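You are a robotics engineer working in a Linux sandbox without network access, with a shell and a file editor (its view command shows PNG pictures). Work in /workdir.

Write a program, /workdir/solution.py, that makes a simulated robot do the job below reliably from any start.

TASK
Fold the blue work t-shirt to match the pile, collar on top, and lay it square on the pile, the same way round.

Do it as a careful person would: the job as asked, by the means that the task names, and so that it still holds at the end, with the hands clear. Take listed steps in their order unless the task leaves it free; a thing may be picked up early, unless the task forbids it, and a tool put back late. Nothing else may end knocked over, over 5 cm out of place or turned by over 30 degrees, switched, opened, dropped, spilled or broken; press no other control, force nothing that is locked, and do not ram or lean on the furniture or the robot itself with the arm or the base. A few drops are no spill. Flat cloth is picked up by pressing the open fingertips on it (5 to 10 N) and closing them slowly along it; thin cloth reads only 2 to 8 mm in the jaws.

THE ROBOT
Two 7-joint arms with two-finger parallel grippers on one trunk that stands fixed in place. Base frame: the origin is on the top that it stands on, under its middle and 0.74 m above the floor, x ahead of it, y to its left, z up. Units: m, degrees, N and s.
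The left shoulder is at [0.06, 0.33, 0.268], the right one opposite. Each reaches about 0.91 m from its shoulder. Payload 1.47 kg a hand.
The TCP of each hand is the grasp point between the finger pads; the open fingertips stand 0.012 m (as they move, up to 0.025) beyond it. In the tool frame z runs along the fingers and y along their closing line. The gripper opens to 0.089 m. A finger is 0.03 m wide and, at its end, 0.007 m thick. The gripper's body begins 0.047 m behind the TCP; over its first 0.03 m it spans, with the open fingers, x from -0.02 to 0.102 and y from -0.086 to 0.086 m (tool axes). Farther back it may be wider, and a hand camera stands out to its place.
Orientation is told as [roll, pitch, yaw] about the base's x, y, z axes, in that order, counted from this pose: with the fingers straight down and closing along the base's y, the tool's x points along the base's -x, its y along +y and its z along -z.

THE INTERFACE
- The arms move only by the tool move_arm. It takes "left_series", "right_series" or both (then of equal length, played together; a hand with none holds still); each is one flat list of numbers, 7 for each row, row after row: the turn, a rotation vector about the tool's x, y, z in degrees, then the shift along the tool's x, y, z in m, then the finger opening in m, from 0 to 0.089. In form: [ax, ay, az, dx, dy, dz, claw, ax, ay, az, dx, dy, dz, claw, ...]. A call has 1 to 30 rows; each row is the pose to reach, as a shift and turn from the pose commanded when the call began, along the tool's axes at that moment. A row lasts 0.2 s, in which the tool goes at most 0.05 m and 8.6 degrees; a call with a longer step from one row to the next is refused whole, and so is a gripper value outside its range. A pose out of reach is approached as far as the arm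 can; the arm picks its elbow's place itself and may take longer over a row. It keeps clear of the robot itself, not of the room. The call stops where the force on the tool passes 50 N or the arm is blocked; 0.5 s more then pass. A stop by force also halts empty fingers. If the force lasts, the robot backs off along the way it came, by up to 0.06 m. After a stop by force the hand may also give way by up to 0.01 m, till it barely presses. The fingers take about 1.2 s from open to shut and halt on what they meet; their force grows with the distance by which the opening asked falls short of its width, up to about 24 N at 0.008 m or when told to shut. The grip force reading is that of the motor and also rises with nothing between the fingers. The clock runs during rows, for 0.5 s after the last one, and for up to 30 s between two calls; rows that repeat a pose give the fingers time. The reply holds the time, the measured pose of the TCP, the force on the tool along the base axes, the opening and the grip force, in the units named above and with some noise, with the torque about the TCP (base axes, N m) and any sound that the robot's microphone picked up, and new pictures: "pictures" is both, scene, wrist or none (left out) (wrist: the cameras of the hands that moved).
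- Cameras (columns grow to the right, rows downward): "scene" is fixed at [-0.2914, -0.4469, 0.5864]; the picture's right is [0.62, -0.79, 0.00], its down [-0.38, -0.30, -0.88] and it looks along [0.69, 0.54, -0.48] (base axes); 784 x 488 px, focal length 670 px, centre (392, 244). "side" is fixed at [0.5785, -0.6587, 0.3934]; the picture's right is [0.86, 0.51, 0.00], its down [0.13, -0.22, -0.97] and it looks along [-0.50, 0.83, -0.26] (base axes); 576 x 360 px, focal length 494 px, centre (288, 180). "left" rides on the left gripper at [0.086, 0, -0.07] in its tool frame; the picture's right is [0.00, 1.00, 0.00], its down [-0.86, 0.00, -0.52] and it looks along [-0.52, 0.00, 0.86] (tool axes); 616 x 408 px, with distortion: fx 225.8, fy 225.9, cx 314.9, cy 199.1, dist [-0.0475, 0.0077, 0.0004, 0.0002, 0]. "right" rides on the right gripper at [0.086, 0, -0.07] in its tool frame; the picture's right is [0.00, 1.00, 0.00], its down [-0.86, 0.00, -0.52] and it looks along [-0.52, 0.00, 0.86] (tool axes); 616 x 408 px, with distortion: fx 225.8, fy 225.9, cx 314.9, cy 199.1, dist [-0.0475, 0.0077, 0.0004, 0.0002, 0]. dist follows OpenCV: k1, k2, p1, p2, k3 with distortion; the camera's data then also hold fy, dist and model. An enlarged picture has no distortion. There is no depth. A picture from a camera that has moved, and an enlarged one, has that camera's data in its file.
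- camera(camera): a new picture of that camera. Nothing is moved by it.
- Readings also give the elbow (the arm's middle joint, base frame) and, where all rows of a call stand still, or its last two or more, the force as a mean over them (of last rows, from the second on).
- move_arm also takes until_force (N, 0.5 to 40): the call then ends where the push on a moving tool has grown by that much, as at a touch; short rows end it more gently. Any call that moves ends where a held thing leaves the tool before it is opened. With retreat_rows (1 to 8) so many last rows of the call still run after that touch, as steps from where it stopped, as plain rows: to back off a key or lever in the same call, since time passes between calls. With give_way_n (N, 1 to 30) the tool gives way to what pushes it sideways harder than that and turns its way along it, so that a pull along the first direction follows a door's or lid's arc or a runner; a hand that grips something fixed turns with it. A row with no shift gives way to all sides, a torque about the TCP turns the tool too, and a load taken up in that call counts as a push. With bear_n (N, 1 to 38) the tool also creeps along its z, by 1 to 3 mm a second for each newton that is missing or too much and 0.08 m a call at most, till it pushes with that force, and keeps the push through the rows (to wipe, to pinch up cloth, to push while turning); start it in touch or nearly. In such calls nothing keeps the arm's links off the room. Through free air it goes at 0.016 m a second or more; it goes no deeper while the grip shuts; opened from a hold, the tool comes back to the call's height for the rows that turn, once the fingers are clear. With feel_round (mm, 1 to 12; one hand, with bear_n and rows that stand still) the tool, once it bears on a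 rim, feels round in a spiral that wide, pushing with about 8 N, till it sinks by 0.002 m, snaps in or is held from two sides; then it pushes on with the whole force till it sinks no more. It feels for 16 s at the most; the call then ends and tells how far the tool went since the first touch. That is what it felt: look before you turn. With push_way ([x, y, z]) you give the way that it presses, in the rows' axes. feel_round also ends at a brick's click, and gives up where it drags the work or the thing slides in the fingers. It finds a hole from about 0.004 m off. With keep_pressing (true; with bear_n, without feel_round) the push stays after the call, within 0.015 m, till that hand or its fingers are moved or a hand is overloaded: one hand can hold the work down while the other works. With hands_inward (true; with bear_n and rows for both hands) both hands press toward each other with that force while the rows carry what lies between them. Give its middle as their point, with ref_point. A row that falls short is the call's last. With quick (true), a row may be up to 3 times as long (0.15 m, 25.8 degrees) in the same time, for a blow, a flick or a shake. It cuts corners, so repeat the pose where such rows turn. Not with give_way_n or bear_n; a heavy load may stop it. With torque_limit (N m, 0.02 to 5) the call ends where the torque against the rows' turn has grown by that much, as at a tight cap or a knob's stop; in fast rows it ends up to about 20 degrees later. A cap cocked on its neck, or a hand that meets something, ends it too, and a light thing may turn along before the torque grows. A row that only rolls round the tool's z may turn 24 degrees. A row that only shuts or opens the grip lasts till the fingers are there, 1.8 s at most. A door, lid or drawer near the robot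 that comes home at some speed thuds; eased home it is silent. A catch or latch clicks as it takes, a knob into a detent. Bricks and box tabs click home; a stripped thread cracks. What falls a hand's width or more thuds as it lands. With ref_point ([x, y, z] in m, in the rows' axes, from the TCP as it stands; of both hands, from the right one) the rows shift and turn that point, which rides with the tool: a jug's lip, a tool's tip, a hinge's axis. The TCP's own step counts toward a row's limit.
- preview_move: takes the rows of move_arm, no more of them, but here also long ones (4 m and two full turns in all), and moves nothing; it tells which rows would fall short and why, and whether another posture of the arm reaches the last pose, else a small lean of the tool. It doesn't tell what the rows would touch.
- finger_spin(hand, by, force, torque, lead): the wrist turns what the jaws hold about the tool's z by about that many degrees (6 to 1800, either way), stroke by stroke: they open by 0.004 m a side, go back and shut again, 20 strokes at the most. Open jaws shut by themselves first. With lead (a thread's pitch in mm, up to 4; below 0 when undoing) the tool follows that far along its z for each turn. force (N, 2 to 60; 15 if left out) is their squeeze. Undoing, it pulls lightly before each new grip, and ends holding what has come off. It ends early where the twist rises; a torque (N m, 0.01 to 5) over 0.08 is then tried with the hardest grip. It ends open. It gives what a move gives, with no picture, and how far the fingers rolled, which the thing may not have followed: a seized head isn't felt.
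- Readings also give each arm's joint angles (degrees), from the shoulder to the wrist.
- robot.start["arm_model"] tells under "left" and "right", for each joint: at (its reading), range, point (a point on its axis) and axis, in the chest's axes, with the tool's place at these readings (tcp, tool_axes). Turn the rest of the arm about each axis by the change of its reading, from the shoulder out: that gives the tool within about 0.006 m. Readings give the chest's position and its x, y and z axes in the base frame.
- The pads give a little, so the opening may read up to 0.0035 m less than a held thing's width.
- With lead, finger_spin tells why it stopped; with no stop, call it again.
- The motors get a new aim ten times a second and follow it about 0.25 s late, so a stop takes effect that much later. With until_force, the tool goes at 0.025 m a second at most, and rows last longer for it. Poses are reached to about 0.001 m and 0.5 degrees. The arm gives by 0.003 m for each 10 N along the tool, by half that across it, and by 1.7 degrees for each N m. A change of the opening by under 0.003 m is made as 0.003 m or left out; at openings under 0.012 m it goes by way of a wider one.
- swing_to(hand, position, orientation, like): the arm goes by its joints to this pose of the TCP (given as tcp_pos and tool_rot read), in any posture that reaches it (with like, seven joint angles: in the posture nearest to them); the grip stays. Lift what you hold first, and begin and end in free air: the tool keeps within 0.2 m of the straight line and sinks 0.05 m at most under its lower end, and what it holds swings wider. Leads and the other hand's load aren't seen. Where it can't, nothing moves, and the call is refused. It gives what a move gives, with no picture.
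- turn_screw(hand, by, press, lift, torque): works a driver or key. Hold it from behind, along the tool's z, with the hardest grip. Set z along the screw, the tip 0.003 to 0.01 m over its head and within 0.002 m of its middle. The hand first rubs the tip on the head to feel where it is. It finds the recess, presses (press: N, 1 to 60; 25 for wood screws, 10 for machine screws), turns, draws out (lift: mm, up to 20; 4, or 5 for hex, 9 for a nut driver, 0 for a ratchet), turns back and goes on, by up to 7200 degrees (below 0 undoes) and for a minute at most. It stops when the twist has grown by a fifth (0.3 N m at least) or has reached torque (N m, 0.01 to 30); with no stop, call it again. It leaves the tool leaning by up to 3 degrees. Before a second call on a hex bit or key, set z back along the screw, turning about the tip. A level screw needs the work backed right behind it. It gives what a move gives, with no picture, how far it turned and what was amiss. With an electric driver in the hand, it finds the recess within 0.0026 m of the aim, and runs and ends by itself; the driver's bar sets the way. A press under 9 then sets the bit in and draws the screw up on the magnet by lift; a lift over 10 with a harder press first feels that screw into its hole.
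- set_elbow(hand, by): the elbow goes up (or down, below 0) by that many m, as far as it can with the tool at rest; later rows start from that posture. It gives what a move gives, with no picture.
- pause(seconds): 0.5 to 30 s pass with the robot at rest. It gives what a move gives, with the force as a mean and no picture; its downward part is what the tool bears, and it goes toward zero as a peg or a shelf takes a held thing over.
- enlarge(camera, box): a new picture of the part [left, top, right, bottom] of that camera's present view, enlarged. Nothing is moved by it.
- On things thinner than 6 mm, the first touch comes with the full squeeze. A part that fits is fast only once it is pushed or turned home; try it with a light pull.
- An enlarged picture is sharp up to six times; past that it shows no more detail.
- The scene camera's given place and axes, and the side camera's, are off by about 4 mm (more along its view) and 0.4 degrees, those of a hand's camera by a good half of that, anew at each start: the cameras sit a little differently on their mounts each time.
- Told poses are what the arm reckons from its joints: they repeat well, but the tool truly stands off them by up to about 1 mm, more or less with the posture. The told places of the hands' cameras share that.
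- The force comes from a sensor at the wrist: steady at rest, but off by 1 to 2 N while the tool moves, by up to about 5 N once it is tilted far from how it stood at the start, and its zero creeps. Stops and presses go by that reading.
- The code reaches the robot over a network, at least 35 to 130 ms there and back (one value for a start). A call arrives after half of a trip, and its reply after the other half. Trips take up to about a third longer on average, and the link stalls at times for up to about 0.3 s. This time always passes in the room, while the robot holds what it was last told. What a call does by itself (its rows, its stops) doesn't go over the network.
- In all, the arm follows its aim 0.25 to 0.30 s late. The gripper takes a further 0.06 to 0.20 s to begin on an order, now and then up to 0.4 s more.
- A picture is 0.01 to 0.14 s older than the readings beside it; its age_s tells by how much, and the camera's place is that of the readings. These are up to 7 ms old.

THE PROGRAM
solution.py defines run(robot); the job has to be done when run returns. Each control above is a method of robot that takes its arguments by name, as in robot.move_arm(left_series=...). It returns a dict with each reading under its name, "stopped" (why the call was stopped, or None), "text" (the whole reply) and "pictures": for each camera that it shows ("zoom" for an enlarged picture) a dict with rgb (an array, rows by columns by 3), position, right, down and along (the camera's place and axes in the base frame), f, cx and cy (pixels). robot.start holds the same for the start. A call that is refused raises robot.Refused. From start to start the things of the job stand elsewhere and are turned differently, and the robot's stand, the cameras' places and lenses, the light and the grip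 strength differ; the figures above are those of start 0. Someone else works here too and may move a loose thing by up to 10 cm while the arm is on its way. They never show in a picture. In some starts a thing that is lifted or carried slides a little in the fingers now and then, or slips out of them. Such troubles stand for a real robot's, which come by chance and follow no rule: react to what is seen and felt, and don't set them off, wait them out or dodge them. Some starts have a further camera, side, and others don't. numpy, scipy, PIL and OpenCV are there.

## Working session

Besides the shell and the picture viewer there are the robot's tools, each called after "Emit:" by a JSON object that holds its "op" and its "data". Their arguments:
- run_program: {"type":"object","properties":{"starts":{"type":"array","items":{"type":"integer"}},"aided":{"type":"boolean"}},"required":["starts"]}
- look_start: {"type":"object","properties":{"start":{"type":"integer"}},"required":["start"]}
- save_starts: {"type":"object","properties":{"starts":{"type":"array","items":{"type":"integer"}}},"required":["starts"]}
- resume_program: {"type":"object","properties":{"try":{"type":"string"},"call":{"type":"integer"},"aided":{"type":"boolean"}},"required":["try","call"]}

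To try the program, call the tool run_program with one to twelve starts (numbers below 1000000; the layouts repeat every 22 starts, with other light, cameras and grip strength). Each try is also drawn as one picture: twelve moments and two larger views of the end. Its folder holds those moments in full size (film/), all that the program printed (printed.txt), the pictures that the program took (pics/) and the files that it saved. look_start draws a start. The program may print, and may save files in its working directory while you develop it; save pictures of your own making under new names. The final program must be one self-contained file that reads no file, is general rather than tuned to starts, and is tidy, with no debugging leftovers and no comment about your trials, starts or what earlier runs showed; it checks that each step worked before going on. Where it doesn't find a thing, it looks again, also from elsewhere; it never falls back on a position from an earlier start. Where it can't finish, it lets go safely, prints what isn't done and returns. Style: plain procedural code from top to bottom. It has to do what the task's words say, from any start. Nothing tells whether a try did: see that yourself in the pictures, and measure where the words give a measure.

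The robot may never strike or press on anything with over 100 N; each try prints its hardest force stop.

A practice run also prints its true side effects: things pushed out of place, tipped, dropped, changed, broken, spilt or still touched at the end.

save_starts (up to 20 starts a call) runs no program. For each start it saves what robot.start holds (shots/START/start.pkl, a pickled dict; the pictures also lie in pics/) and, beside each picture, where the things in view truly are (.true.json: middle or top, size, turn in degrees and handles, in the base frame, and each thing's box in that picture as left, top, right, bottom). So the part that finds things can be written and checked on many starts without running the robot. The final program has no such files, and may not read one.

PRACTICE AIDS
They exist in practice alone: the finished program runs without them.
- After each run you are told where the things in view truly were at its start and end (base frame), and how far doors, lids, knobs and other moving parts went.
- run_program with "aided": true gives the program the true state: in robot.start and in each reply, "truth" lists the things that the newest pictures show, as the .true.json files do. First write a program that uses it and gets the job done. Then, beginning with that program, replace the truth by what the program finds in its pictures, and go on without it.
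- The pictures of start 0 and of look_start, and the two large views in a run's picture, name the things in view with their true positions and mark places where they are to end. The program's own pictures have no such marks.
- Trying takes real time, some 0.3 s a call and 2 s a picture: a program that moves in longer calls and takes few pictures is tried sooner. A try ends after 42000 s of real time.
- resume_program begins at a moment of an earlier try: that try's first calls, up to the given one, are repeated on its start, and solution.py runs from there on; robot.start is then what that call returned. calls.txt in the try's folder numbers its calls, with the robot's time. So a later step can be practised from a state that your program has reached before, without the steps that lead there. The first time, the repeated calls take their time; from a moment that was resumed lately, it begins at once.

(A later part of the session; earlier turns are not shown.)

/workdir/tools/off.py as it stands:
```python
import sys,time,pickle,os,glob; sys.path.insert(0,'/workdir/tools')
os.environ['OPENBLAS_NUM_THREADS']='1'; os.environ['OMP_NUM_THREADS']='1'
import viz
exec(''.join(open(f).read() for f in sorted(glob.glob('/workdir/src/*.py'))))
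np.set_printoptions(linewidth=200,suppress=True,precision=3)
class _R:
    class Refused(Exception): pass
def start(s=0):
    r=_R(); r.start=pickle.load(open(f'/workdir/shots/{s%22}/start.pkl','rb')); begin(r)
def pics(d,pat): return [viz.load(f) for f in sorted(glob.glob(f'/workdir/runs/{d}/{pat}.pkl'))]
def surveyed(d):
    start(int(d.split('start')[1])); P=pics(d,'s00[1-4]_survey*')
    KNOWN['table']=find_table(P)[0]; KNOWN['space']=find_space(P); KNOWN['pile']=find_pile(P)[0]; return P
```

```bash
cd /workdir && cat tools/logs.sh; bash tools/logs.sh '018*' ' at |find_table|find_pile|shortfall 0.0$' | cut -c1-200; python3 tools/tops.py '018*' .003
```

```text
for d in /workdir/runs/$1; do echo "=== $(basename $d)"; grep -v "^ \|^$\|every row is\|shortfall 0.0$\|Traceback\|find_table\|find_pile\|-> .* None" $d/log.txt | sed 's/np.float64//g; s/np.int64//g; s/array//g; s/  */ /g; s/\b0\././g' | grep -v "${2:-NOTHING}" | cut -c1-230; done
=== 018_start23
[0 0] == survey () wall 0
[5 11] at [.454 .24 .525] [ .455 -.24 .525] err [.001 . ] dq [. .] w [88.8 88.8] F [. 1.]
[7 11] way crowded 17
[8 21] at [.381 .24 .525] [ .535 -.405 .471] err [.001 .001] dq [. 1.] w [88.8 88.8] F [. .]
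[9 21] find_print [ .653 -.38 -142.907]
[10 25] at [.38 .239 .525] [ .38 -.24 .524] err [.001 .001] dq [2. 1.] w [88.8 88.8] F [. .]
[10 25] == open_hem () wall 47
[12 25] far_ends [[-.032 .167] [ .45 -.139]]
[12 25] plans 18 6.5s [21, 22, 25, 26] ((-90, -90), ([ .436, .056, 220. ]))
[12 25] way crowded 29
[14 48] at [-.032 .165 .128] [ .449 -.137 .129] err [.001 .002] dq [8. 1.] w [88.8 88.8] F [. .]
[18 50] at [-.032 .166 .008] [ .45 -.139 .009] err [.001 .001] dq [13. 1.] w [45.2 44.8] F [. .]
[19 58] pinched [-.032 .166 .005] [ .451 -.139 .003] [4.4 4. ]
[20 63] at [.29 .307 .558] [ .659 -.131 .557] err [.002 .003] dq [8. 1.] w [4.4 4. ] F [1. .]
[24 70] at [.074 .067 .082] [ .383 -.3 .08 ] err [.002 .001] dq [3. .] w [4.4 4. ] F [1. 1.]
[28 73] at [.074 .063 .178] [ .384 -.301 .179] err [.001 .001] dq [3. .] w [35.2 34.8] F [1. .]
[28 73] way crowded 662
[30 85] at [.381 .24 .524] [ .379 -.242 .525] err [.001 .002] dq [19. 1.] w [88.8 88.8] F [. .]
[30 85] -> open_hem 400.0
[30 85] == lay_flat ((400.0), 0) wall 1187
[32 85] hem_corners [[ .32 .279] [ .609 -.071]]
[32 85] plans 8 2.5s [15, 17, 17, 20] [ .184 -.178 40. ]
[34 97] at [.318 .249 .128] [ .576 -.068 .129] err [.002 .002] dq [2. 6.] w [88.8 88.8] F [. .]
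[38 99] at [.317 .247 .008] [ .578 -.068 .008] err [. .001] dq [3. 3.] w [39.6 39.6] F [1. .]
[39 111] pinched [.319 .246 .003] [ .579 -.066 .003] [2.4 4.4]
[40 116] at [ .038 -.02 .697] [ .316 -.348 .699] err [.003 .002] dq [3. 3.] w [2.4 4.4] F [2. 2.]
[44 121] at [.26 .165 .35 ] [ .537 -.163 .35 ] err [.002 .001] dq [4. 2.] w [2.4 4.4] F [1. 2.]
[49 123] at [.162 .083 .225] [ .437 -.246 .226] err [.001 .001] dq [2. 2.] w [2.4 4.4] F [1. 2.]
[52 126] at [.329 .225 .011] [ .607 -.105 .01 ] err [.003 .002] dq [4. 5.] w [2.4 4.4] F [2. 2.]
[56 129] at [.333 .225 .108] [ .608 -.103 .112] err [.001 .001] dq [2. 6.] w [35.2 35.2] F [. .]
[57 134] at [.382 .24 .525] [ .378 -.238 .523] err [.002 .003] dq [. 2.] w [88.8 88.8] F [. .]
[57 134] -> lay_flat ((40.0), False)
[57 134] == lay_flat ((40.0), 180) wall 2330
[59 134] hem_corners [[ .338 .255] [ .635 -.092]]
[59 134] plans 8 3.8s [15, 16, 20, 21] [ .538 .014 200. ]
[62 148] at [.337 .223 .128] [ .602 -.087 .13 ] err [.001 .003] dq [1. .] w [88.8 88.8] F [. .]
[66 151] at [.336 .222 .008] [ .603 -.089 .008] err [.001 .001] dq [1. 1.] w [40. 40.4] F [. .]
[67 154] pinched [.337 .222 .003] [ .604 -.088 .003] [3.2 4.8]
[68 159] at [.476 .218 .696] [ .622 -.182 .696] err [.005 .005] dq [2. 4.] w [3.2 4.8] F [5. 4.]
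[72 164] at [.203 .12 .352] [ .349 -.285 .349] err [.002 .002] dq [. 1.] w [3.2 4.8] F [3. 3.]
[77 166] at [.322 .165 .225] [ .47 -.239 .224] err [.001 .001] dq [1. 1.] w [3.2 4.8] F [3. 3.]
[80 168] at [.116 .088 .012] [ .261 -.315 .011] err [.001 .002] dq [2. 1.] w [3.2 4.8] F [3. 2.]
[84 171] at [.116 .086 .107] [ .264 -.314 .109] err [. .001] dq [. 1.] w [35.2 34.4] F [. .]
[85 175] at [.38 .239 .526] [ .38 -.24 .525] err [.001 . ] dq [1. 1.] w [88.4 88.8] F [1. .]
[85 175] -> lay_flat ((200.0), False)
[85 175] == fold_sides ((200.0),) wall 2904
[87 175] hem_corners [[ .234 -.327] [ .079 .078]]
[87 175] find_neck (([ .572, -.079, 2.958]), (.005583326258272837))
[87 175] plans 32 6.3s [46, 46, 52, 52] [ .316 -.028 -55. ]
[89 200] at [.151 .018 .127] [.516 .053 .129] err [.002 .001] dq [11. 4.] w [88.4 88.8] F [. .]
[93 203] at [.153 .018 .008] [.517 .053 .009] err [.001 .001] dq [19. 4.] w [40. 40.] F [. 1.]
[94 211] pinched [.154 .017 .006] [.518 .052 .002] [4.4 3.6]
[95 215] at [.218 .254 .507] [ .547 -.217 .507] err [.005 .004] dq [11. 5.] w [4. 3.2] F [1. 1.]
[99 219] at [.026 .121 .275] [ .355 -.351 .276] err [.001 .001] dq [13. 5.] w [4. 3.2] F [1. 1.]
[102 223] at [.248 .276 .016] [ .578 -.197 .015] err [. .001] dq [21. 4.] w [4. 3.2] F [2. 1.]
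[106 226] at [.248 .274 .112] [ .578 -.197 .114] err [.001 .001] dq [17. 5.] w [35.2 35.2] F [. 1.]
[106 226] way crowded 36
[108 238] at [.381 .241 .524] [ .379 -.24 .525] err [.002 .001] dq [31. .] w [88.8 88.4] F [. .]
[108 238] == lay_on_pile () wall 3525
[109 241] at [.38 .24 .524] [ .538 -.408 .47 ] err [.001 .001] dq [1. 1.] w [88.4 88.4] F [. .]
[110 241] find_print [ .653 -.38 -142.893]
[111 245] at [.38 .24 .526] [ .38 -.239 .524] err [.001 .001] dq [. .] w [88.4 88.4] F [. .]
[113 245] find_print None
<run_path>.Setback: the front of the folded shirt is not on top
[113 245] END wall 3533
=== 018_start24
[0 0] == survey () wall 0
[5 11] at [.455 .239 .525] [ .455 -.24 .525] err [.001 . ] dq [. .] w [88.8 88.8] F [. 1.]
[8 22] at [.198 .526 .472] [ .381 -.239 .524] err [.001 .001] dq [. .] w [88.8 88.8] F [. .]
[9 22] find_print [ .151 .585 -5.724]
[10 28] at [.381 .241 .526] [ .38 -.24 .525] err [.001 .001] dq [1. .] w [88.8 88.8] F [. .]
[10 28] == open_hem () wall 50
[12 28] far_ends [[ .189 .273] [ .294 -.286]]
[12 28] plans 18 5.5s [13, 14, 14, 14] ((-90, -90), ([ .514, .062, 175. ]))
[15 46] at [.192 .271 .127] [ .299 -.287 .127] err [.002 .002] dq [3. 7.] w [88.8 88.8] F [. .]
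[19 49] at [.189 .273 .008] [ .295 -.286 .008] err [. .001] dq [ 4. 10.] w [45.1 44.7] F [. .]
[20 57] pinched [.189 .273 .007] [ .295 -.286 .005] [3.2 6.3]
[21 61] at [.589 .343 .557] [ .539 -.227 .557] err [.004 .003] dq [5. 8.] w [3.2 4.8] F [1. 2.]
[25 68] at [.265 .327 .08 ] [ .226 -.154 .079] err [.003 .002] dq [1. 1.] w [3.2 4.8] F [. 1.]
[29 71] at [.268 .325 .178] [ .226 -.153 .178] err [.001 .001] dq [. 1.] w [35.3 34.9] F [1. 1.]
[30 75] at [.381 .241 .525] [ .382 -.24 .523] err [.001 .003] dq [1. .] w [88.8 88.8] F [. .]
[30 75] -> open_hem 355.0
[30 75] == lay_flat ((355.0), 180) wall 1229
[32 75] hem_corners [[ .579 .262] [ .495 -.176]]
[32 75] plans 12 3.6s [12, 14, 17, 17] [ .568 .038 160. ]
[34 86] at [.553 .245 .129] [ .477 -.148 .13 ] err [.001 .001] dq [1. 9.] w [88.8 88.8] F [. .]
[38 88] at [.552 .243 .009] [ .477 -.15 .007] err [.001 .001] dq [1. 8.] w [40.3 39.9] F [. .]
[39 95] pinched [.553 .242 .003] [ .478 -.149 .003] [4.4 4.8]
[40 100] at [.65 .231 .697] [ .506 -.163 .696] err [.006 .006] dq [ 2. 10.] w [4.4 4.8] F [5. 6.]
[44 104] at [.38 .338 .35 ] [ .233 -.065 .353] err [.003 .004] dq [ 2. 11.] w [4.4 4.8] F [5. 5.]
[49 106] at [.501 .291 .225] [ .353 -.113 .225] err [. .] dq [ 3. 10.] w [4.4 4.8] F [5. 5.]
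[52 109] at [.292 .369 .011] [ .147 -.035 .012] err [.002 .003] dq [ 3. 11.] w [4.4 4.8] F [5. 4.]
[56 112] at [.294 .368 .108] [ .142 -.038 .107] err [.001 .005] dq [ 3. 10.] w [34.4 34.9] F [. 1.]
[57 116] at [.383 .243 .525] [ .38 -.24 .525] err [.004 .001] dq [1. .] w [88.8 88.8] F [. 1.]
[57 116] -> lay_flat ((160.0), True)
[57 116] == fold_sides ((160.0),) wall 2251
[59 116] hem_corners [[ .095 -.057] [ .258 .357]]
[59 116] find_neck (([ .529, -.017, -31.556]), (.003718616173262286))
[59 116] plans 32 7.6s [47, 47, 47, 47] [ .424 .044 -95. ]
[61 146] at [.276 .26 .128] [.56 .124 .131] err [.002 .002] dq [1. 4.] w [88.8 88.8] F [. .]
[65 149] at [.274 .259 .008] [.556 .126 .008] err [.001 .003] dq [3. 4.] w [39.9 39.9] F [. .]
[66 157] pinched [.275 .258 .006] [.558 .126 .002] [6.7 3.6]
[67 163] at [.525 .324 .507] [ .478 -.253 .505] err [.003 .006] dq [3. 6.] w [3.6 3.6] F [1. 1.]
[71 167] at [.298 .344 .275] [ .246 -.23 .275] err [.001 .001] dq [2. 4.] w [3.6 3.6] F [. 1.]
[74 170] at [.568 .321 .016] [ .516 -.254 .014] err [.002 .001] dq [3. 3.] w [3.6 3.6] F [2. 1.]
[78 173] at [.567 .321 .114] [ .517 -.253 .114] err [. .001] dq [3. 4.] w [34.4 34.4] F [. .]
[79 177] at [.381 .239 .525] [ .38 -.241 .524] err [.002 .001] dq [1. 2.] w [88.8 88.8] F [. 1.]
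[79 177] == lay_on_pile () wall 2969
[80 181] at [.19 .528 .473] [ .379 -.24 .525] err [.001 .001] dq [. 1.] w [88.8 88.8] F [. .]
[81 181] find_print [ .151 .585 -5.771]
[82 186] at [.382 .24 .526] [ .381 -.24 .525] err [.002 .001] dq [1. 1.] w [88.8 88.8] F [. .]
[84 186] find_print [ .403 -.041 -97.814]
[84 186] plans 16 9.3s [36, 37, 39, 45, 45, 46] ((1), 3)
[86 203] at [.502 .06 .129] [.345 .08 .13 ] err [.001 .001] dq [ 6. 15.] w [88.8 88.8] F [1. .]
[90 205] at [.5 .06 .008] [.346 .077 .008] err [.001 .001] dq [ 5. 12.] w [69.9 69.9] F [1. .]
[91 210] pinched [.501 .06 .006] [.346 .079 .004] [7.6 6.7]
[92 216] at [.41 .634 .432] [.393 .483 .43 ] err [.003 .005] dq [ 6. 15.] w [7.1 6.7] F [4. 4.]
[96 221] at [.169 .659 .186] [.154 .508 .189] err [.002 .003] dq [ 6. 12.] w [7.1 6.3] F [1. 1.]
[100 224] at [.169 .659 .187] [.154 .507 .255] err [.05 .001] dq [11. 11.] w [ 7.1 34.4] F [. 1.]
[103 226] at [.075 .669 .089] [.157 .505 .256] err [.001 .001] dq [ 6. 11.] w [ 7.1 34.4] F [1. 1.]
[107 228] at [.076 .671 .187] [.156 .507 .255] err [.001 .001] dq [ 5. 11.] w [35.3 34.4] F [1. 1.]
[108 235] at [.379 .242 .528] [ .377 -.241 .524] err [.004 .003] dq [1. 1.] w [88.8 88.8] F [1. .]
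[109 239] at [.19 .528 .471] [ .381 -.24 .525] err [.001 .001] dq [1. .] w [88.8 88.8] F [1. .]
[110 239] END wall 3633
=== 018_start28
[0 0] == survey () wall 0
[5 11] at [.454 .239 .524] [ .455 -.24 .524] err [.001 .001] dq [1. .] w [88.8 88.8] F [. 1.]
[7 11] way crowded 10
[8 23] at [.381 .24 .525] [ .177 -.522 .478] err [.001 .001] dq [. 2.] w [88.8 88.8] F [. .]
[9 23] find_print [ .261 -.582 173.853]
[10 28] at [.38 .24 .525] [ .38 -.238 .527] err [. .002] dq [2. 1.] w [88.8 88.8] F [. .]
[10 28] == open_hem () wall 50
[12 28] far_ends [[ .177 .286] [ .214 -.292]]
[12 28] plans 18 6.9s [29, 31, 31, 32] ((-90, -90), ([ .166, .158, -10. ]))
[15 49] at [.179 .288 .127] [ .216 -.292 .127] err [.002 .001] dq [1. 2.] w [88.8 88.8] F [1. .]
[19 52] at [.178 .286 .009] [ .213 -.293 .008] err [.001 .002] dq [2. 3.] w [45.1 44.8] F [4. 1.]
[20 56] pinched [.179 .286 .01 ] [ .214 -.292 .007] [4.5 3.6]
[21 60] at [.166 .45 .559] [ .067 -.118 .558] err [.002 .002] dq [4. 3.] w [3.9 3.1] F [1. 1.]
[25 67] at [.475 .346 .082] [ .39 -.128 .079] err [.003 .003] dq [1. 1.] w [3.9 3.1] F [1. .]
[29 70] at [.475 .347 .179] [ .391 -.124 .179] err [.001 .001] dq [1. 1.] w [35.3 35.3] F [1. .]
[30 74] at [.381 .241 .524] [ .38 -.241 .524] err [.002 .001] dq [. 1.] w [88.8 88.8] F [. .]
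[30 74] -> open_hem 170.0
[30 74] == lay_flat ((170.0), 0) wall 985
<run_path>.Setback: the shirt is not to be seen on the table
[32 74] END wall 988
=== 018_start30
[0 0] == survey () wall 0
[5 11] at [.455 .24 .526] [ .454 -.241 .525] err [.001 .001] dq [. 2.] w [88.8 88.8] F [1. .]
[8 20] at [.38 .24 .524] [ .318 -.265 .483] err [.001 .001] dq [. 2.] w [88.8 88.8] F [. .]
[9 20] find_print [ .423 -.253 -172.623]
[10 24] at [.38 .24 .526] [ .381 -.24 .524] err [.001 .001] dq [. .] w [88.8 88.8] F [. .]
[10 24] == open_hem () wall 45
[12 24] far_ends [[.344 .601] [.202 .051]]
[12 24] plans 18 6.1s [6, 6, 6, 7] ((180, 0), ([ .202, .332, -15. ]))
[15 45] at [.344 .601 .13 ] [.201 .051 .129] err [.001 .002] dq [3. 2.] w [88.8 88.8] F [. .]
[19 47] at [.344 .602 .008] [.202 .052 .007] err [.001 .001] dq [4. 1.] w [44.8 44.8] F [. 1.]
[20 51] pinched [.345 .602 .002] [.202 .053 .004] [5.2 4. ]
[21 55] at [.226 .619 .557] [.079 .072 .557] err [.003 .004] dq [4. 1.] w [4.8 4. ] F [1. 1.]
[25 62] at [.523 .493 .08 ] [.403 .03 .082] err [.002 .003] dq [1. 1.] w [4.8 4. ] F [. .]
[29 65] at [.525 .494 .179] [.401 .031 .18 ] err [.001 .001] dq [1. 1.] w [34.8 34.8] F [. .]
[30 69] at [.379 .242 .525] [ .379 -.239 .525] err [.002 .001] dq [. 3.] w [88.8 88.4] F [1. .]
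[30 69] -> open_hem 165.0
[30 69] == lay_flat ((165.0), 0) wall 912
[32 69] hem_corners [[.131 .132] [.265 .559]]
[32 69] plans 12 6.1s [14, 18, 21, 24] [ .142 .326 -5. ]
[35 89] at [.28 .531 .127] [.156 .148 .131] err [.002 .004] dq [1. 2.] w [88.8 88.4] F [. .]
[36 89] !! preview_move left hand would fall short row 4 (row 4: the arm would meet the other arm; short by .09 m and 2.0 degrees; another posture of the arm reaches the last pose)
[36 89] !! preview_move right hand would fall short row 4 (row 4: the arm would meet the other arm; short by .107 m and 4.0 degrees; another posture of the arm reaches the last pose)
[36 89] shortfall .107
[37 96] at [.381 .24 .525] [ .38 -.241 .524] err [.001 .002] dq [1. 1.] w [88.8 88.4] F [. .]
[39 104] at [.281 .532 .128] [.159 .148 .13 ] err [. .001] dq [5. 5.] w [88.8 88.4] F [. .]
[40 104] !! preview_move left hand would fall short row 4 (row 4: the arm would meet the other arm; short by .072 m and 2.0 degrees; another posture of the arm reaches the last pose)
[40 104] !! preview_move right hand would fall short row 4 (row 4: the arm would meet the other arm; short by .101 m and 5.0 degrees; another posture of the arm reaches the last pose)
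[40 104] shortfall .101
[42 112] at [.379 .241 .525] [ .379 -.24 .525] err [.001 .001] dq [1. 2.] w [88.8 88.4] F [. .]
[45 122] at [.281 .532 .127] [.16 .148 .13 ] err [.001 .002] dq [7. 6.] w [88.8 88.4] F [. .]
[46 122] !! preview_move left hand would fall short row 4, 8 (row 4: the arm would meet the other arm; short by .074 m and 2.0 degrees; another posture of the arm reaches the last pose)
[46 122] !! preview_move right hand would fall short row 4, 7 (row 4: the arm would meet the other arm; short by .112 m and 3.0 degrees; another posture of the arm reaches the last pose)
[46 122] shortfall .112
[48 130] at [.38 .24 .525] [ .38 -.24 .526] err [. .001] dq [1. 3.] w [88.8 88.4] F [. .]
[51 139] at [.28 .534 .129] [.158 .141 .126] err [.002 .003] dq [ 2. 13.] w [88.8 88.4] F [. .]
[52 139] !! preview_move left hand would fall short row 4 (row 4: the arm would meet the other arm; short by .112 m and 4.0 degrees; another posture of the arm reaches the last pose)
[52 139] !! preview_move right hand would fall short row 4 (row 4: the arm would meet the other arm; short by .124 m and 6.0 degrees; another posture of the arm reaches the last pose)
[52 139] shortfall .124
[53 145] at [.381 .24 .525] [ .38 -.242 .523] err [.001 .002] dq [2. .] w [88.8 88.4] F [. .]
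[56 154] at [.281 .532 .128] [.159 .147 .128] err [.001 .002] dq [1. .] w [88.8 88.4] F [. .]
[60 157] at [.28 .531 .008] [.16 .146 .009] err [.001 .002] dq [1. 1.] w [40.4 40. ] F [. .]
[61 165] pinched [.28 .532 .003] [.16 .147 .003] [2.4 3.6]
[62 170] at [.152 .538 .698] [.113 .113 .697] err [.003 .003] dq [1. 3.] w [2.4 3.6] F [3. 4.]
[66 174] at [.439 .518 .35 ] [.401 .087 .348] err [.003 .002] dq [2. 1.] w [2.4 3.6] F [2. 3.]
[71 176] at [.309 .528 .223] [.272 .1 .225] err [.003 .001] dq [1. 1.] w [2.4 3.6] F [2. 2.]
[74 178] at [.532 .507 .012] [.495 .079 .014] err [.001 .002] dq [1. .] w [2.4 3.6] F [2. 2.]
[78 181] at [.532 .508 .111] [.495 .081 .111] err [. .001] dq [2. 1.] w [34.4 34.4] F [. .]
[80 190] at [.38 .24 .525] [ .38 -.24 .524] err [. .001] dq [1. 1.] w [88.8 88.4] F [. 1.]
[80 190] -> lay_flat ((-5.0), True)
[80 190] == fold_sides ((-5.0),) wall 2069
[82 190] hem_corners [[.54 .493] [.513 .092]]
[82 190] find_neck (([ .172, .263, 184.108]), (.0024665874747174387))
[82 190] plans 32 6.2s [59, 59, 69, 69] [ .298 .314 -100. ]
[85 215] at [.469 .146 .128] [.229 .133 .13 ] err [.002 .003] dq [1. 9.] w [88.8 88.8] F [. .]
[89 218] at [.471 .146 .009] [.232 .132 .009] err [.001 .001] dq [1. 4.] w [40.4 40.4] F [1. .]
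[90 225] pinched [.472 .147 .005] [.232 .133 .003] [3.6 3.6]
[91 231] at [.427 .584 .508] [.325 .018 .506] err [.003 .004] dq [3. 7.] w [3.2 3.6] F [2. 2.]
[95 236] at [.198 .622 .274] [.099 .055 .276] err [.002 .002] dq [2. 6.] w [3.2 3.6] F [1. 1.]
[98 240] at [.465 .576 .015] [.364 .012 .015] err [.001 .002] dq [3. 5.] w [3.2 3.6] F [1. 1.]
[102 243] at [.465 .578 .114] [.364 .011 .113] err [. .001] dq [3. 6.] w [35.2 34.8] F [1. .]
[103 248] at [.38 .241 .525] [ .381 -.239 .525] err [.001 .002] dq [. 3.] w [88.8 88.8] F [. 1.]
[103 248] == lay_on_pile () wall 2885
[104 253] STOPPED move_arm stopped in row 16 (right hand): the arm was blocked; the commanded pose is now the measured one
<run_path>.Setback: a move was stopped: stopped in row 16 (right hand): the arm was blocked; the commanded pose is now the measured one
[104 253] END wall 2889
=== 018_start31
[0 0] == survey () wall 0
[5 11] at [.454 .24 .525] [ .454 -.24 .525] err [.001 .001] dq [2. 3.] w [88.8 88.8] F [. 2.]
[7 11] way crowded 15
[8 21] at [.381 .24 .525] [ .583 -.322 .469] err [. .001] dq [. 1.] w [88.8 88.8] F [1. 1.]
[9 21] find_print [ .693 -.278 -136.327]
[10 25] at [.38 .239 .524] [ .379 -.239 .526] err [.001 .001] dq [2. .] w [88.8 88.8] F [. 1.]
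[10 25] == open_hem () wall 43
[12 25] far_ends [[ .044 .177] [ .423 -.253]]
[12 25] plans 18 7.3s [24, 24, 24, 27] ((0, 180), ([ .196, -.064, 30. ]))
[12 25] way crowded 317
[14 50] at [.042 .174 .128] [ .424 -.253 .128] err [.002 .001] dq [. 2.] w [88.8 88.8] F [. .]
[18 53] at [.045 .176 .008] [ .422 -.254 .009] err [.001 .001] dq [. 2.] w [44.8 44.8] F [. 1.]
[19 57] pinched [.044 .176 .007] [ .423 -.253 .003] [5.9 4.3]
[20 61] at [.013 .16 .559] [ .297 -.34 .558] err [.003 .003] dq [1. 3.] w [5.7 4.1] F [1. 1.]
[24 68] at [.309 .277 .08 ] [ .55 -.136 .081] err [.002 .001] dq [10. 1.] w [5.7 4.1] F [. .]
[28 71] at [.311 .278 .178] [ .551 -.136 .179] err [. .] dq [8. .] w [34.3 35.1] F [. .]
[28 71] way crowded 615
[30 81] at [.38 .24 .525] [ .38 -.241 .524] err [. .001] dq [12. 1.] w [88.8 88.3] F [1. .]
[30 81] -> open_hem 210.0
[30 81] == lay_flat ((210.0), 0) wall 934
[32 81] hem_corners [[ .261 -.265] [ .051 .137]]
[32 81] plans 4 4.1s [29, 33, 36, 39] [ .166 -.148 40. ]
[32 81] way crowded 12
[36 103] at [.08 .124 .126] [ .272 -.233 .128] err [.001 .001] dq [7. 2.] w [88.8 88.3] F [. .]
[40 105] at [.082 .128 .008] [ .27 -.236 .008] err [.001 .001] dq [9. 5.] w [40.5 40.5] F [1. .]
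[41 113] pinched [.081 .127 .005] [ .271 -.235 .003] [2.4 2.4]
[42 118] at [.025 .012 .698] [ .299 -.321 .698] err [.005 .004] dq [9. 6.] w [2.4 2.4] F [1. 2.]
[46 123] at [.242 .197 .352] [ .519 -.135 .35 ] err [.002 .002] dq [2. 5.] w [2.4 2.4] F [1. 2.]
[51 126] at [.143 .115 .223] [ .42 -.215 .224] err [.002 .002] dq [2. 5.] w [1.9 2.4] F [1. 1.]
[54 129] at [.312 .256 .012] [ .589 -.073 .012] err [. .001] dq [. 3.] w [1.9 2.4] F [1. 2.]
[58 132] at [.314 .254 .107] [ .589 -.074 .111] err [.002 .001] dq [. 3.] w [35.1 35.1] F [. 1.]
[60 141] at [.38 .242 .526] [ .38 -.239 .526] err [.002 .001] dq [2. 1.] w [88.3 88.8] F [. .]
[60 141] -> lay_flat ((40.0), False)
[60 141] == lay_flat ((40.0), 180) wall 2055
[62 141] hem_corners [[ .33 .242] [ .611 -.063]]
[62 141] plans 8 3.2s [18, 18, 23, 23] [ .514 .05 200. ]
[64 153] at [.333 .209 .128] [ .579 -.062 .13 ] err [.002 .001] dq [2. .] w [88.3 88.8] F [. .]
[68 156] at [.328 .21 .008] [ .578 -.062 .007] err [.001 .001] dq [3. .] w [39.7 39.7] F [1. 1.]
[69 160] pinched [.329 .21 .005] [ .579 -.061 .004] [4.1 4.1]
[70 165] at [.452 .253 .697] [ .596 -.144 .698] err [.004 .004] dq [5. 3.] w [4.1 4.1] F [4. 3.]
[74 170] at [.179 .153 .352] [ .324 -.246 .349] err [.004 .003] dq [3. 1.] w [4.1 4.1] F [4. 4.]
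[79 172] at [.299 .201 .225] [ .446 -.203 .225] err [.001 .001] dq [3. .] w [4.1 4.1] F [5. 4.]
[82 175] at [.091 .121 .013] [ .24 -.28 .012] err [.004 .002] dq [3. 1.] w [4.1 4.1] F [5. 5.]
[86 178] at [.091 .127 .105] [ .24 -.279 .107] err [.006 .002] dq [3. 1.] w [34.8 35.1] F [. 1.]
[87 182] at [.38 .238 .525] [ .382 -.24 .524] err [.002 .002] dq [. 1.] w [88.8 88.3] F [. .]
[87 182] -> lay_flat ((200.0), False)
[87 182] == fold_sides ((200.0),) wall 2820
[89 182] hem_corners [[ .216 -.307] [ .051 .107]]
[89 182] find_neck (([ .532, .054, 19.696]), (.004086501310863582))
[89 182] plans 16 4.4s [43, 43, 51, 51] [ .262 -.232 -85. ]
[91 201] at [ .222 -.204 .13 ] [ .529 -.089 .131] err [.002 .003] dq [11. 4.] w [88.8 88.3] F [. 1.]
[95 203] at [ .223 -.202 .008] [ .527 -.091 .008] err [.001 .001] dq [8. 3.] w [39.7 40.5] F [. .]
[96 211] pinched [ .224 -.205 .005] [ .528 -.089 .003] [5.9 3.5]
[97 216] at [.162 .048 .507] [ .209 -.524 .51 ] err [.004 .001] dq [11. 3.] w [4.9 3.5] F [4. 5.]
[101 221] at [.388 .069 .275] [ .439 -.506 .275] err [.001 .001] dq [13. 2.] w [4.9 3.5] F [2. 2.]
[104 224] at [.121 .045 .017] [ .17 -.529 .015] err [.002 .001] dq [13. 1.] w [4.3 3.5] F [2. 2.]
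[108 227] at [.12 .04 .109] [ .173 -.532 .11 ] err [.001 .001] dq [9. 2.] w [34.3 34.3] F [. 1.]
[109 234] at [.381 .239 .525] [ .382 -.239 .524] err [.001 .002] dq [10. 2.] w [88.8 88.8] F [. .]
[109 234] == lay_on_pile () wall 3456
[110 237] at [.381 .24 .525] [ .581 -.328 .469] err [.001 .001] dq [1. 1.] w [88.8 88.8] F [. 1.]
[111 237] find_print [ .693 -.278 -136.346]
[112 240] at [.38 .239 .524] [ .379 -.24 .525] err [.001 .001] dq [10. 3.] w [88.8 88.8] F [1. .]
[114 240] find_print None
<run_path>.Setback: the front of the folded shirt is not on top
[114 240] END wall 3466
=== 018_start38
[0 0] == survey () wall 0
[5 11] at [.454 .24 .525] [ .454 -.24 .525] err [.001 .001] dq [. .] w [88.7 88.7] F [1. .]
[7 11] way crowded 18
[8 21] at [.381 .24 .524] [ .472 -.38 .47 ] err [.001 .001] dq [1. 3.] w [88.7 88.7] F [. .]
[9 21] find_print [ .587 -.353 -145.917]
[10 25] at [.38 .24 .524] [ .38 -.239 .524] err [.001 .001] dq [1. 1.] w [88.7 88.7] F [. .]
[10 25] == open_hem () wall 43
[12 25] far_ends [[ .017 .212] [ .262 -.319]]
[12 25] plans 18 6.9s [35, 38, 39, 40] ((180, -90), ([ .388, .08 , 220. ]))
[15 48] at [.015 .209 .13 ] [ .265 -.32 .128] err [.003 .002] dq [8. 1.] w [88.7 88.7] F [1. 1.]
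[19 51] at [.017 .212 .009] [ .261 -.319 .008] err [.001 .001] dq [13. 1.] w [45.2 44.7] F [1. .]
[20 59] pinched [.017 .211 .009] [ .261 -.319 .005] [5.5 4.5]
[21 65] at [.237 .337 .56 ] [ .617 -.113 .557] err [.002 .004] dq [58. 2.] w [5.3 4. ] F [1. 1.]
[26 76] at [.029 .092 .081] [ .335 -.278 .081] err [.001 .001] dq [28. 1.] w [4.5 4. ] F [1. .]
[30 80] at [.004 .105 .197] [ .338 -.277 .179] err [.001 .001] dq [25. 1.] w [34.5 35.2] F [1. .]
[30 80] way crowded 291
[31 85] at [.381 .238 .526] [ .38 -.24 .524] err [.001 .001] dq [1. .] w [88.7 88.7] F [1. .]
[31 85] -> open_hem 400.0
[31 85] == lay_flat ((400.0), 0) wall 1591
[33 85] hem_corners [[ .215 .239] [ .515 -.075]]
[33 85] plans 4 3.4s [24, 27, 29, 31] [ .172 -.166 45. ]
[36 99] at [.215 .205 .126] [ .484 -.076 .128] err [. .003] dq [3. 4.] w [88.7 88.7] F [1. 1.]
[40 101] at [.214 .206 .009] [ .483 -.075 .008] err [.001 .001] dq [4. 1.] w [40. 39.5] F [. .]
[41 109] pinched [.215 .207 .007] [ .484 -.073 .003] [3.2 4.7]
[42 114] at [ .016 -.023 .698] [ .315 -.326 .697] err [.004 .004] dq [7. 3.] w [3.2 4.7] F [4. 5.]
[46 119] at [.217 .182 .35 ] [ .524 -.12 .35 ] err [.002 .002] dq [4. 2.] w [3.2 4.7] F [6. 4.]
[51 121] at [.127 .093 .225] [ .431 -.213 .225] err [.001 .002] dq [5. 2.] w [3.2 4.7] F [5. 5.]
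[54 124] at [.285 .25 .013] [ .587 -.056 .011] err [.002 .002] dq [6. 1.] w [3.2 4.7] F [5. 4.]
[58 127] at [.282 .251 .106] [ .588 -.056 .11 ] err [.004 .002] dq [6. 3.] w [35.2 34.8] F [1. .]
[59 133] at [.381 .239 .525] [ .379 -.239 .525] err [.001 .001] dq [1. 2.] w [88.5 88.7] F [1. .]
[59 133] -> lay_flat ((45.0), False)
[59 133] == lay_flat ((45.0), 180) wall 2596
[61 133] hem_corners [[ .298 .285] [ .593 -.036]]
[61 133] plans 4 2.5s [26, 27, 31, 31] [ .502 .032 200. ]
[63 143] at [.299 .252 .128] [ .561 -.034 .129] err [.001 .001] dq [1. .] w [88.5 88.7] F [. .]
[67 145] at [.297 .253 .008] [ .562 -.035 .008] err [. .001] dq [2. 2.] w [39.5 40. ] F [. .]
[68 154] pinched [.298 .252 .003] [ .563 -.034 .003] [3.5 2.7]
[69 159] at [.442 .239 .696] [ .586 -.167 .694] err [.006 .005] dq [4. 1.] w [3.2 2.7] F [3. 3.]
[73 164] at [.167 .139 .349] [ .314 -.266 .348] err [.002 .002] dq [2. 3.] w [3.2 2.7] F [2. 2.]
[78 166] at [.287 .183 .225] [ .435 -.221 .226] err [.001 .001] dq [2. 3.] w [3.2 2.7] F [2. 2.]
[81 168] at [.081 .106 .012] [ .226 -.298 .013] err [.002 .001] dq [2. 4.] w [3.5 2.7] F [4. 2.]
[85 172] at [.079 .106 .104] [ .229 -.297 .108] err [.004 . ] dq [3. 4.] w [34.5 34.8] F [1. .]
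[86 177] at [.383 .24 .524] [ .382 -.24 .524] err [.003 .002] dq [1. 2.] w [88.7 88.7] F [. .]
[86 177] -> lay_flat ((200.0), False)
[86 177] == fold_sides ((200.0),) wall 3240
[88 177] hem_corners [[ .212 -.299] [ .071 .103]]
[88 177] find_neck (([ .511, -.075, -4.62 ]), (.006823623729490388))
[88 177] plans 16 8.4s [66, 66, 126, 164] [ .328 .026 -55. ]
[90 207] at [ .223 -.21 .128] [ .454 -.204 .129] err [.004 .001] dq [4. 1.] w [88.7 88.7] F [1. .]
[94 209] at [ .227 -.212 .009] [ .453 -.205 .009] err [.002 .001] dq [3. 1.] w [40.5 40. ] F [1. 1.]
[95 216] pinched [ .226 -.214 .004] [ .455 -.205 .006] [3.2 4.5]
[96 221] at [.101 .215 .511] [ .427 -.255 .507] err [.003 .004] dq [6. 1.] w [2.7 4.5] F [6. 5.]
[100 226] at [.287 .348 .277] [ .618 -.123 .275] err [.002 .001] dq [15. 1.] w [2.7 4. ] F [7. 6.]
[103 229] at [.068 .195 .015] [ .4 -.278 .015] err [.002 .004] dq [23. 2.] w [2.7 4. ] F [6. 6.]
[107 232] at [.064 .193 .11 ] [ .398 -.279 .109] err [.002 .003] dq [16. 2.] w [34.8 35.2] F [2. .]
[107 232] way crowded 44
[109 242] at [.381 .24 .526] [ .38 -.24 .526] err [. .001] dq [3. 1.] w [88.7 88.7] F [1. .]
[109 242] == lay_on_pile () wall 3798
[110 244] at [.38 .24 .525] [ .468 -.385 .471] err [.001 . ] dq [2. .] w [88.7 88.7] F [1. 1.]
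[111 244] find_print [ .587 -.353 -145.907]
[112 248] at [.381 .239 .526] [ .38 -.24 .525] err [.001 .001] dq [4. .] w [88.7 88.7] F [1. .]
[114 248] find_print None
<run_path>.Setback: the front of the folded shirt is not on top
[114 248] END wall 3807
```

View /workdir/view/b.jpg

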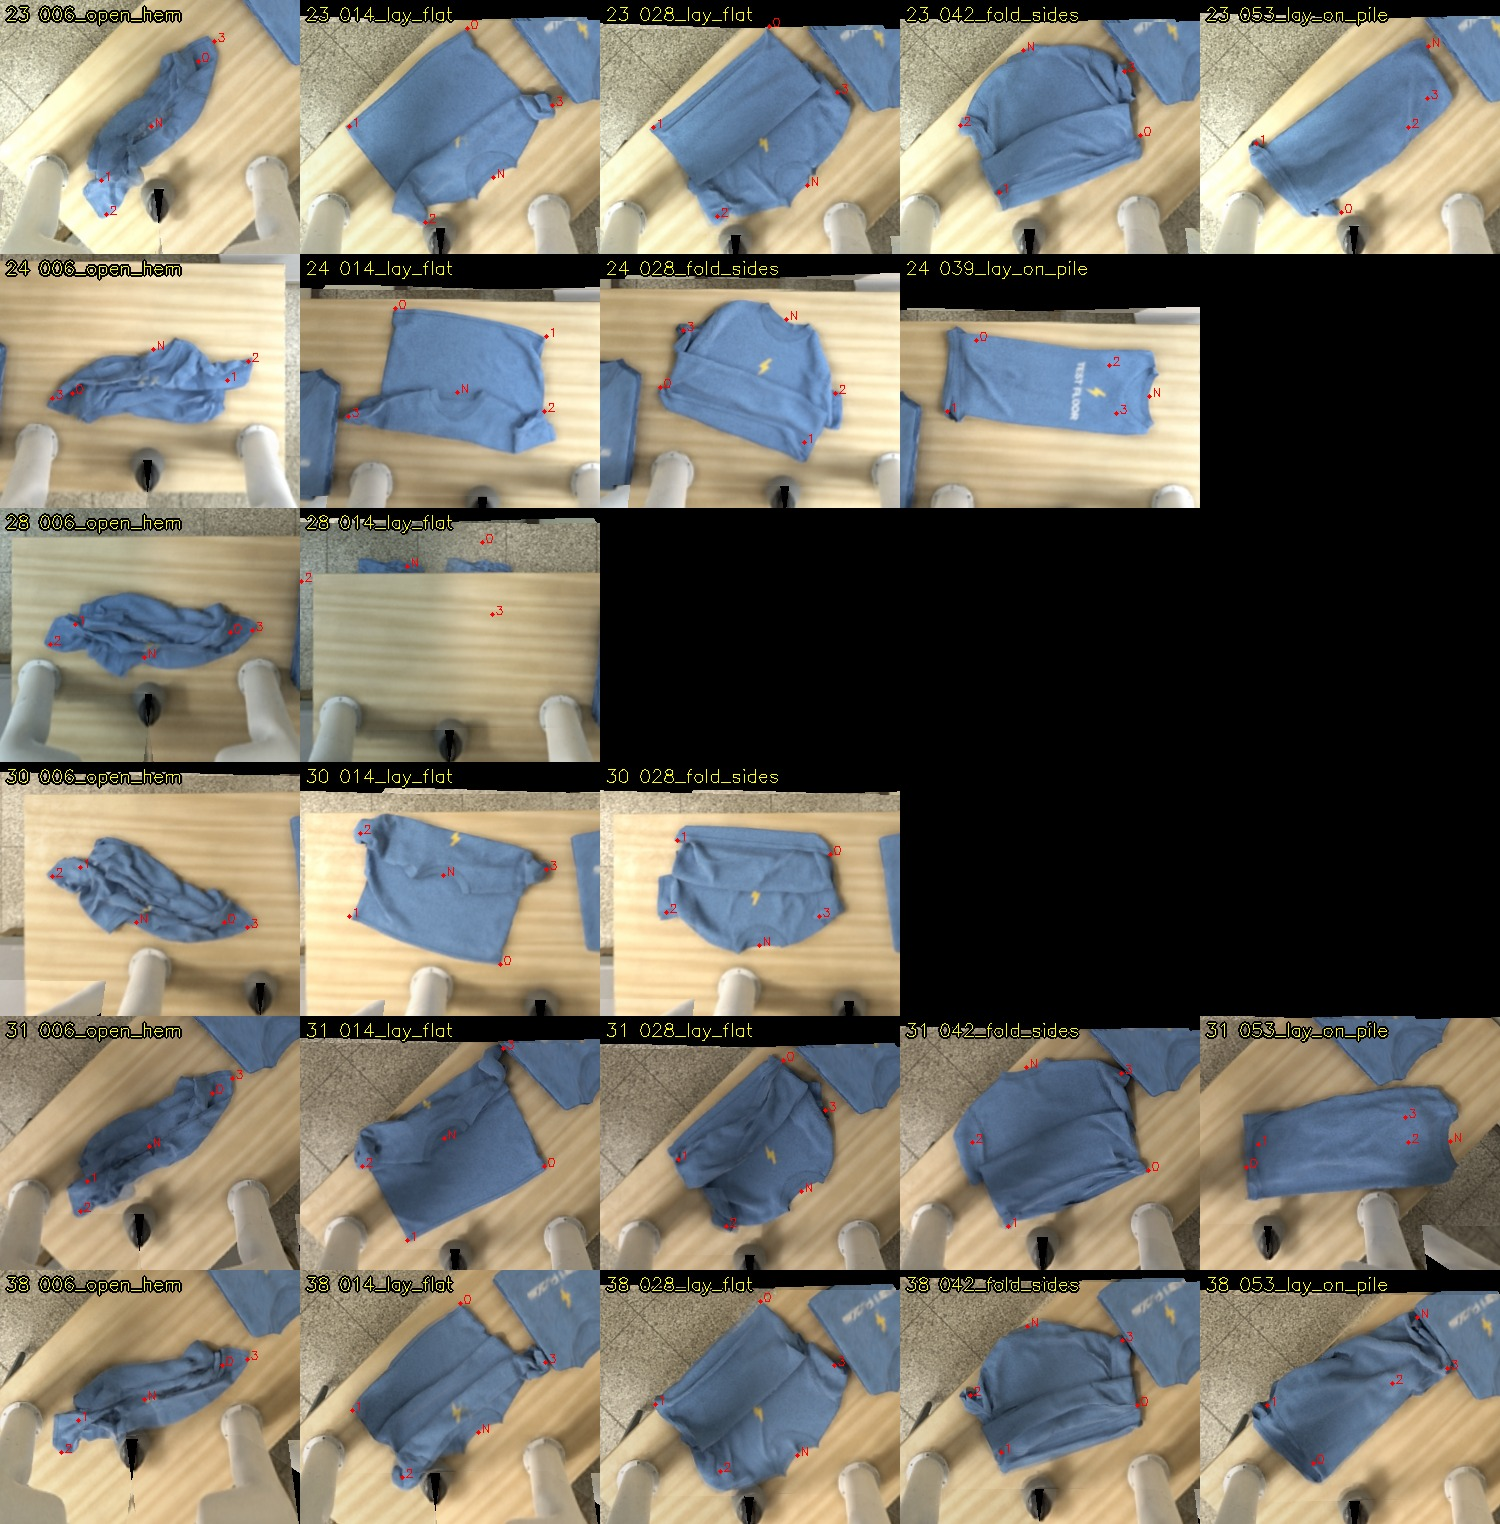

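```bash
cd /workdir && sed -i 's/grep -v "${2:-NOTHING}"/grep -Ev "${2:-NOTHING}"/' tools/logs.sh; ls runs/018_start24/*.pkl | sed 's/.*\///' | tail -18 | tr '\n' ' '; cat tools/sheet.py; python3 tools/sheet.py runs/018_start24 's0[45]*lay_on_pile*' 4 480
```

```text
s034_fold_sides_z27_scene.pkl s035_fold_sides_z27_side.pkl s036_fold_sides_z01_scene.pkl s037_fold_sides_z01_side.pkl s038_lay_on_pile_leftT.pkl s039_lay_on_pile_leftT.pkl s040_lay_on_pile_rightT.pkl s041_lay_on_pile_left.pkl s042_lay_on_pile_right.pkl s043_lay_on_pile_z43_scene.pkl s044_lay_on_pile_z43_side.pkl s045_lay_on_pile_z18_scene.pkl s046_lay_on_pile_z18_side.pkl s047_lay_on_pile_z18_scene.pkl s048_lay_on_pile_z18_side.pkl s049_lay_on_pile_z08_scene.pkl s050_lay_on_pile_z08_side.pkl s051_lay_on_pile_leftT.pkl import sys; sys.path.insert(0,'tools')
from viz import *
import os
d=sys.argv[1]; pat=sys.argv[2] if len(sys.argv)>2 else 's[0-9]*'; n=int(sys.argv[3]) if len(sys.argv)>3 else 4; W=int(sys.argv[4]) if len(sys.argv)>4 else 1800
ims=[]
for f in sorted(sum([glob.glob(f'runs/{d}/{q}.pkl') for q in pat.split(',')],[])):
    p=load(f); s=(W//n)/p['rgb'].shape[1]
    im=cv2.resize(p['rgb'],None,fx=s,fy=s,interpolation=cv2.INTER_AREA)
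    ims.append(label(marks(p,im,s),f.split('/')[1].split('_')[1][5:]+' '+os.path.basename(f)[:-4]))
tile(ims,n,'view/a.jpg')Traceback (most recent call last):
  File "/workdir/tools/sheet.py", line 10, in <module>
    tile(ims,n,'view/a.jpg')
    ~~~~^^^^^^^^^^^^^^^^^^^^
  File "/workdir/tools/viz.py", line 24, in tile
    h=max(i.shape[0] for i in ims); w=max(i.shape[1] for i in ims)
ValueError: max() iterable argument is empty
```

View /workdir/view/a.jpg

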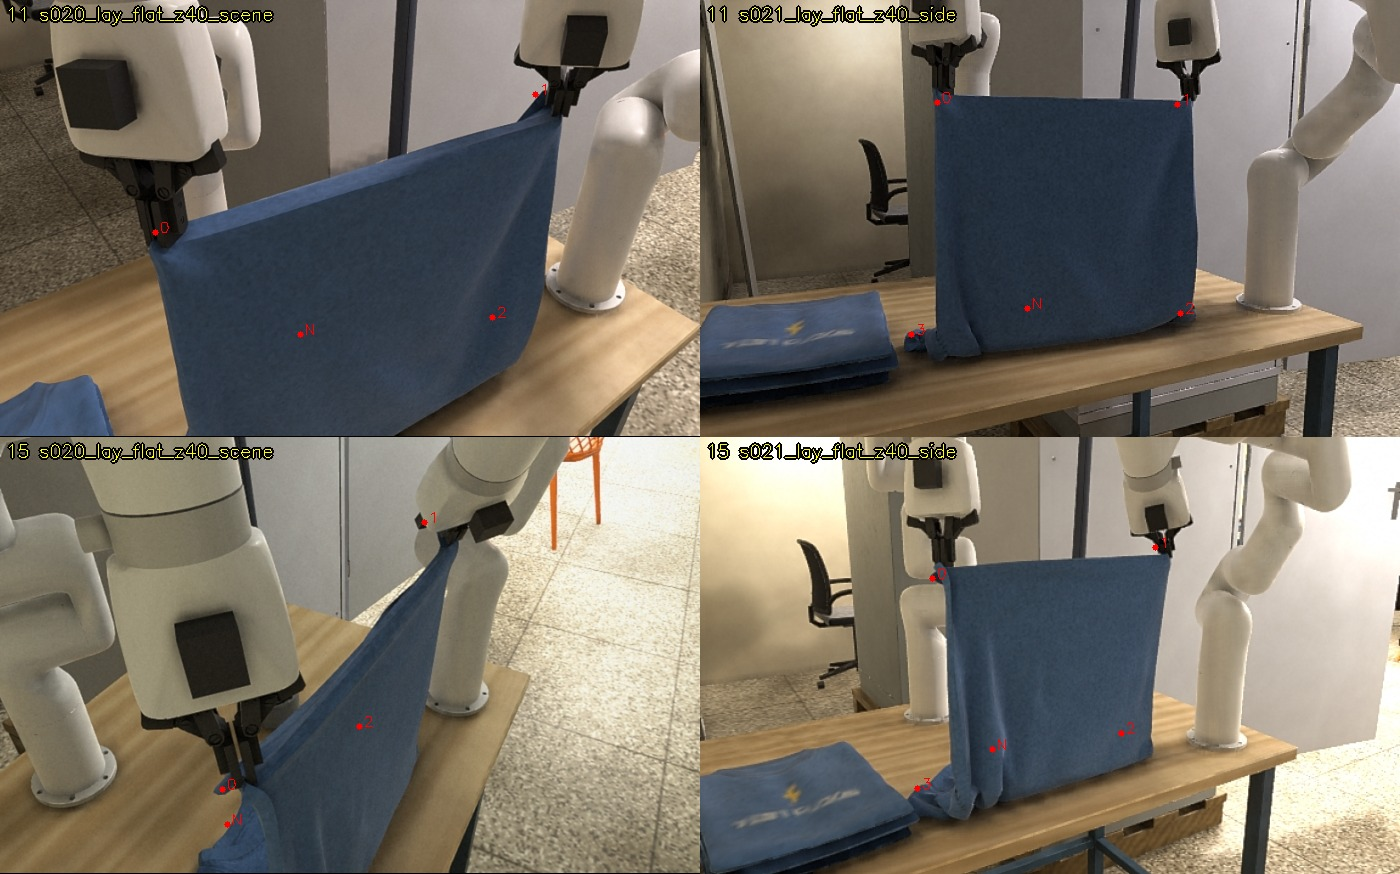

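```bash
cd /workdir && python3 tools/sheet.py 018_start24 's04[3-9]*,s05*' 3 1500
```

```text
(no output)
```

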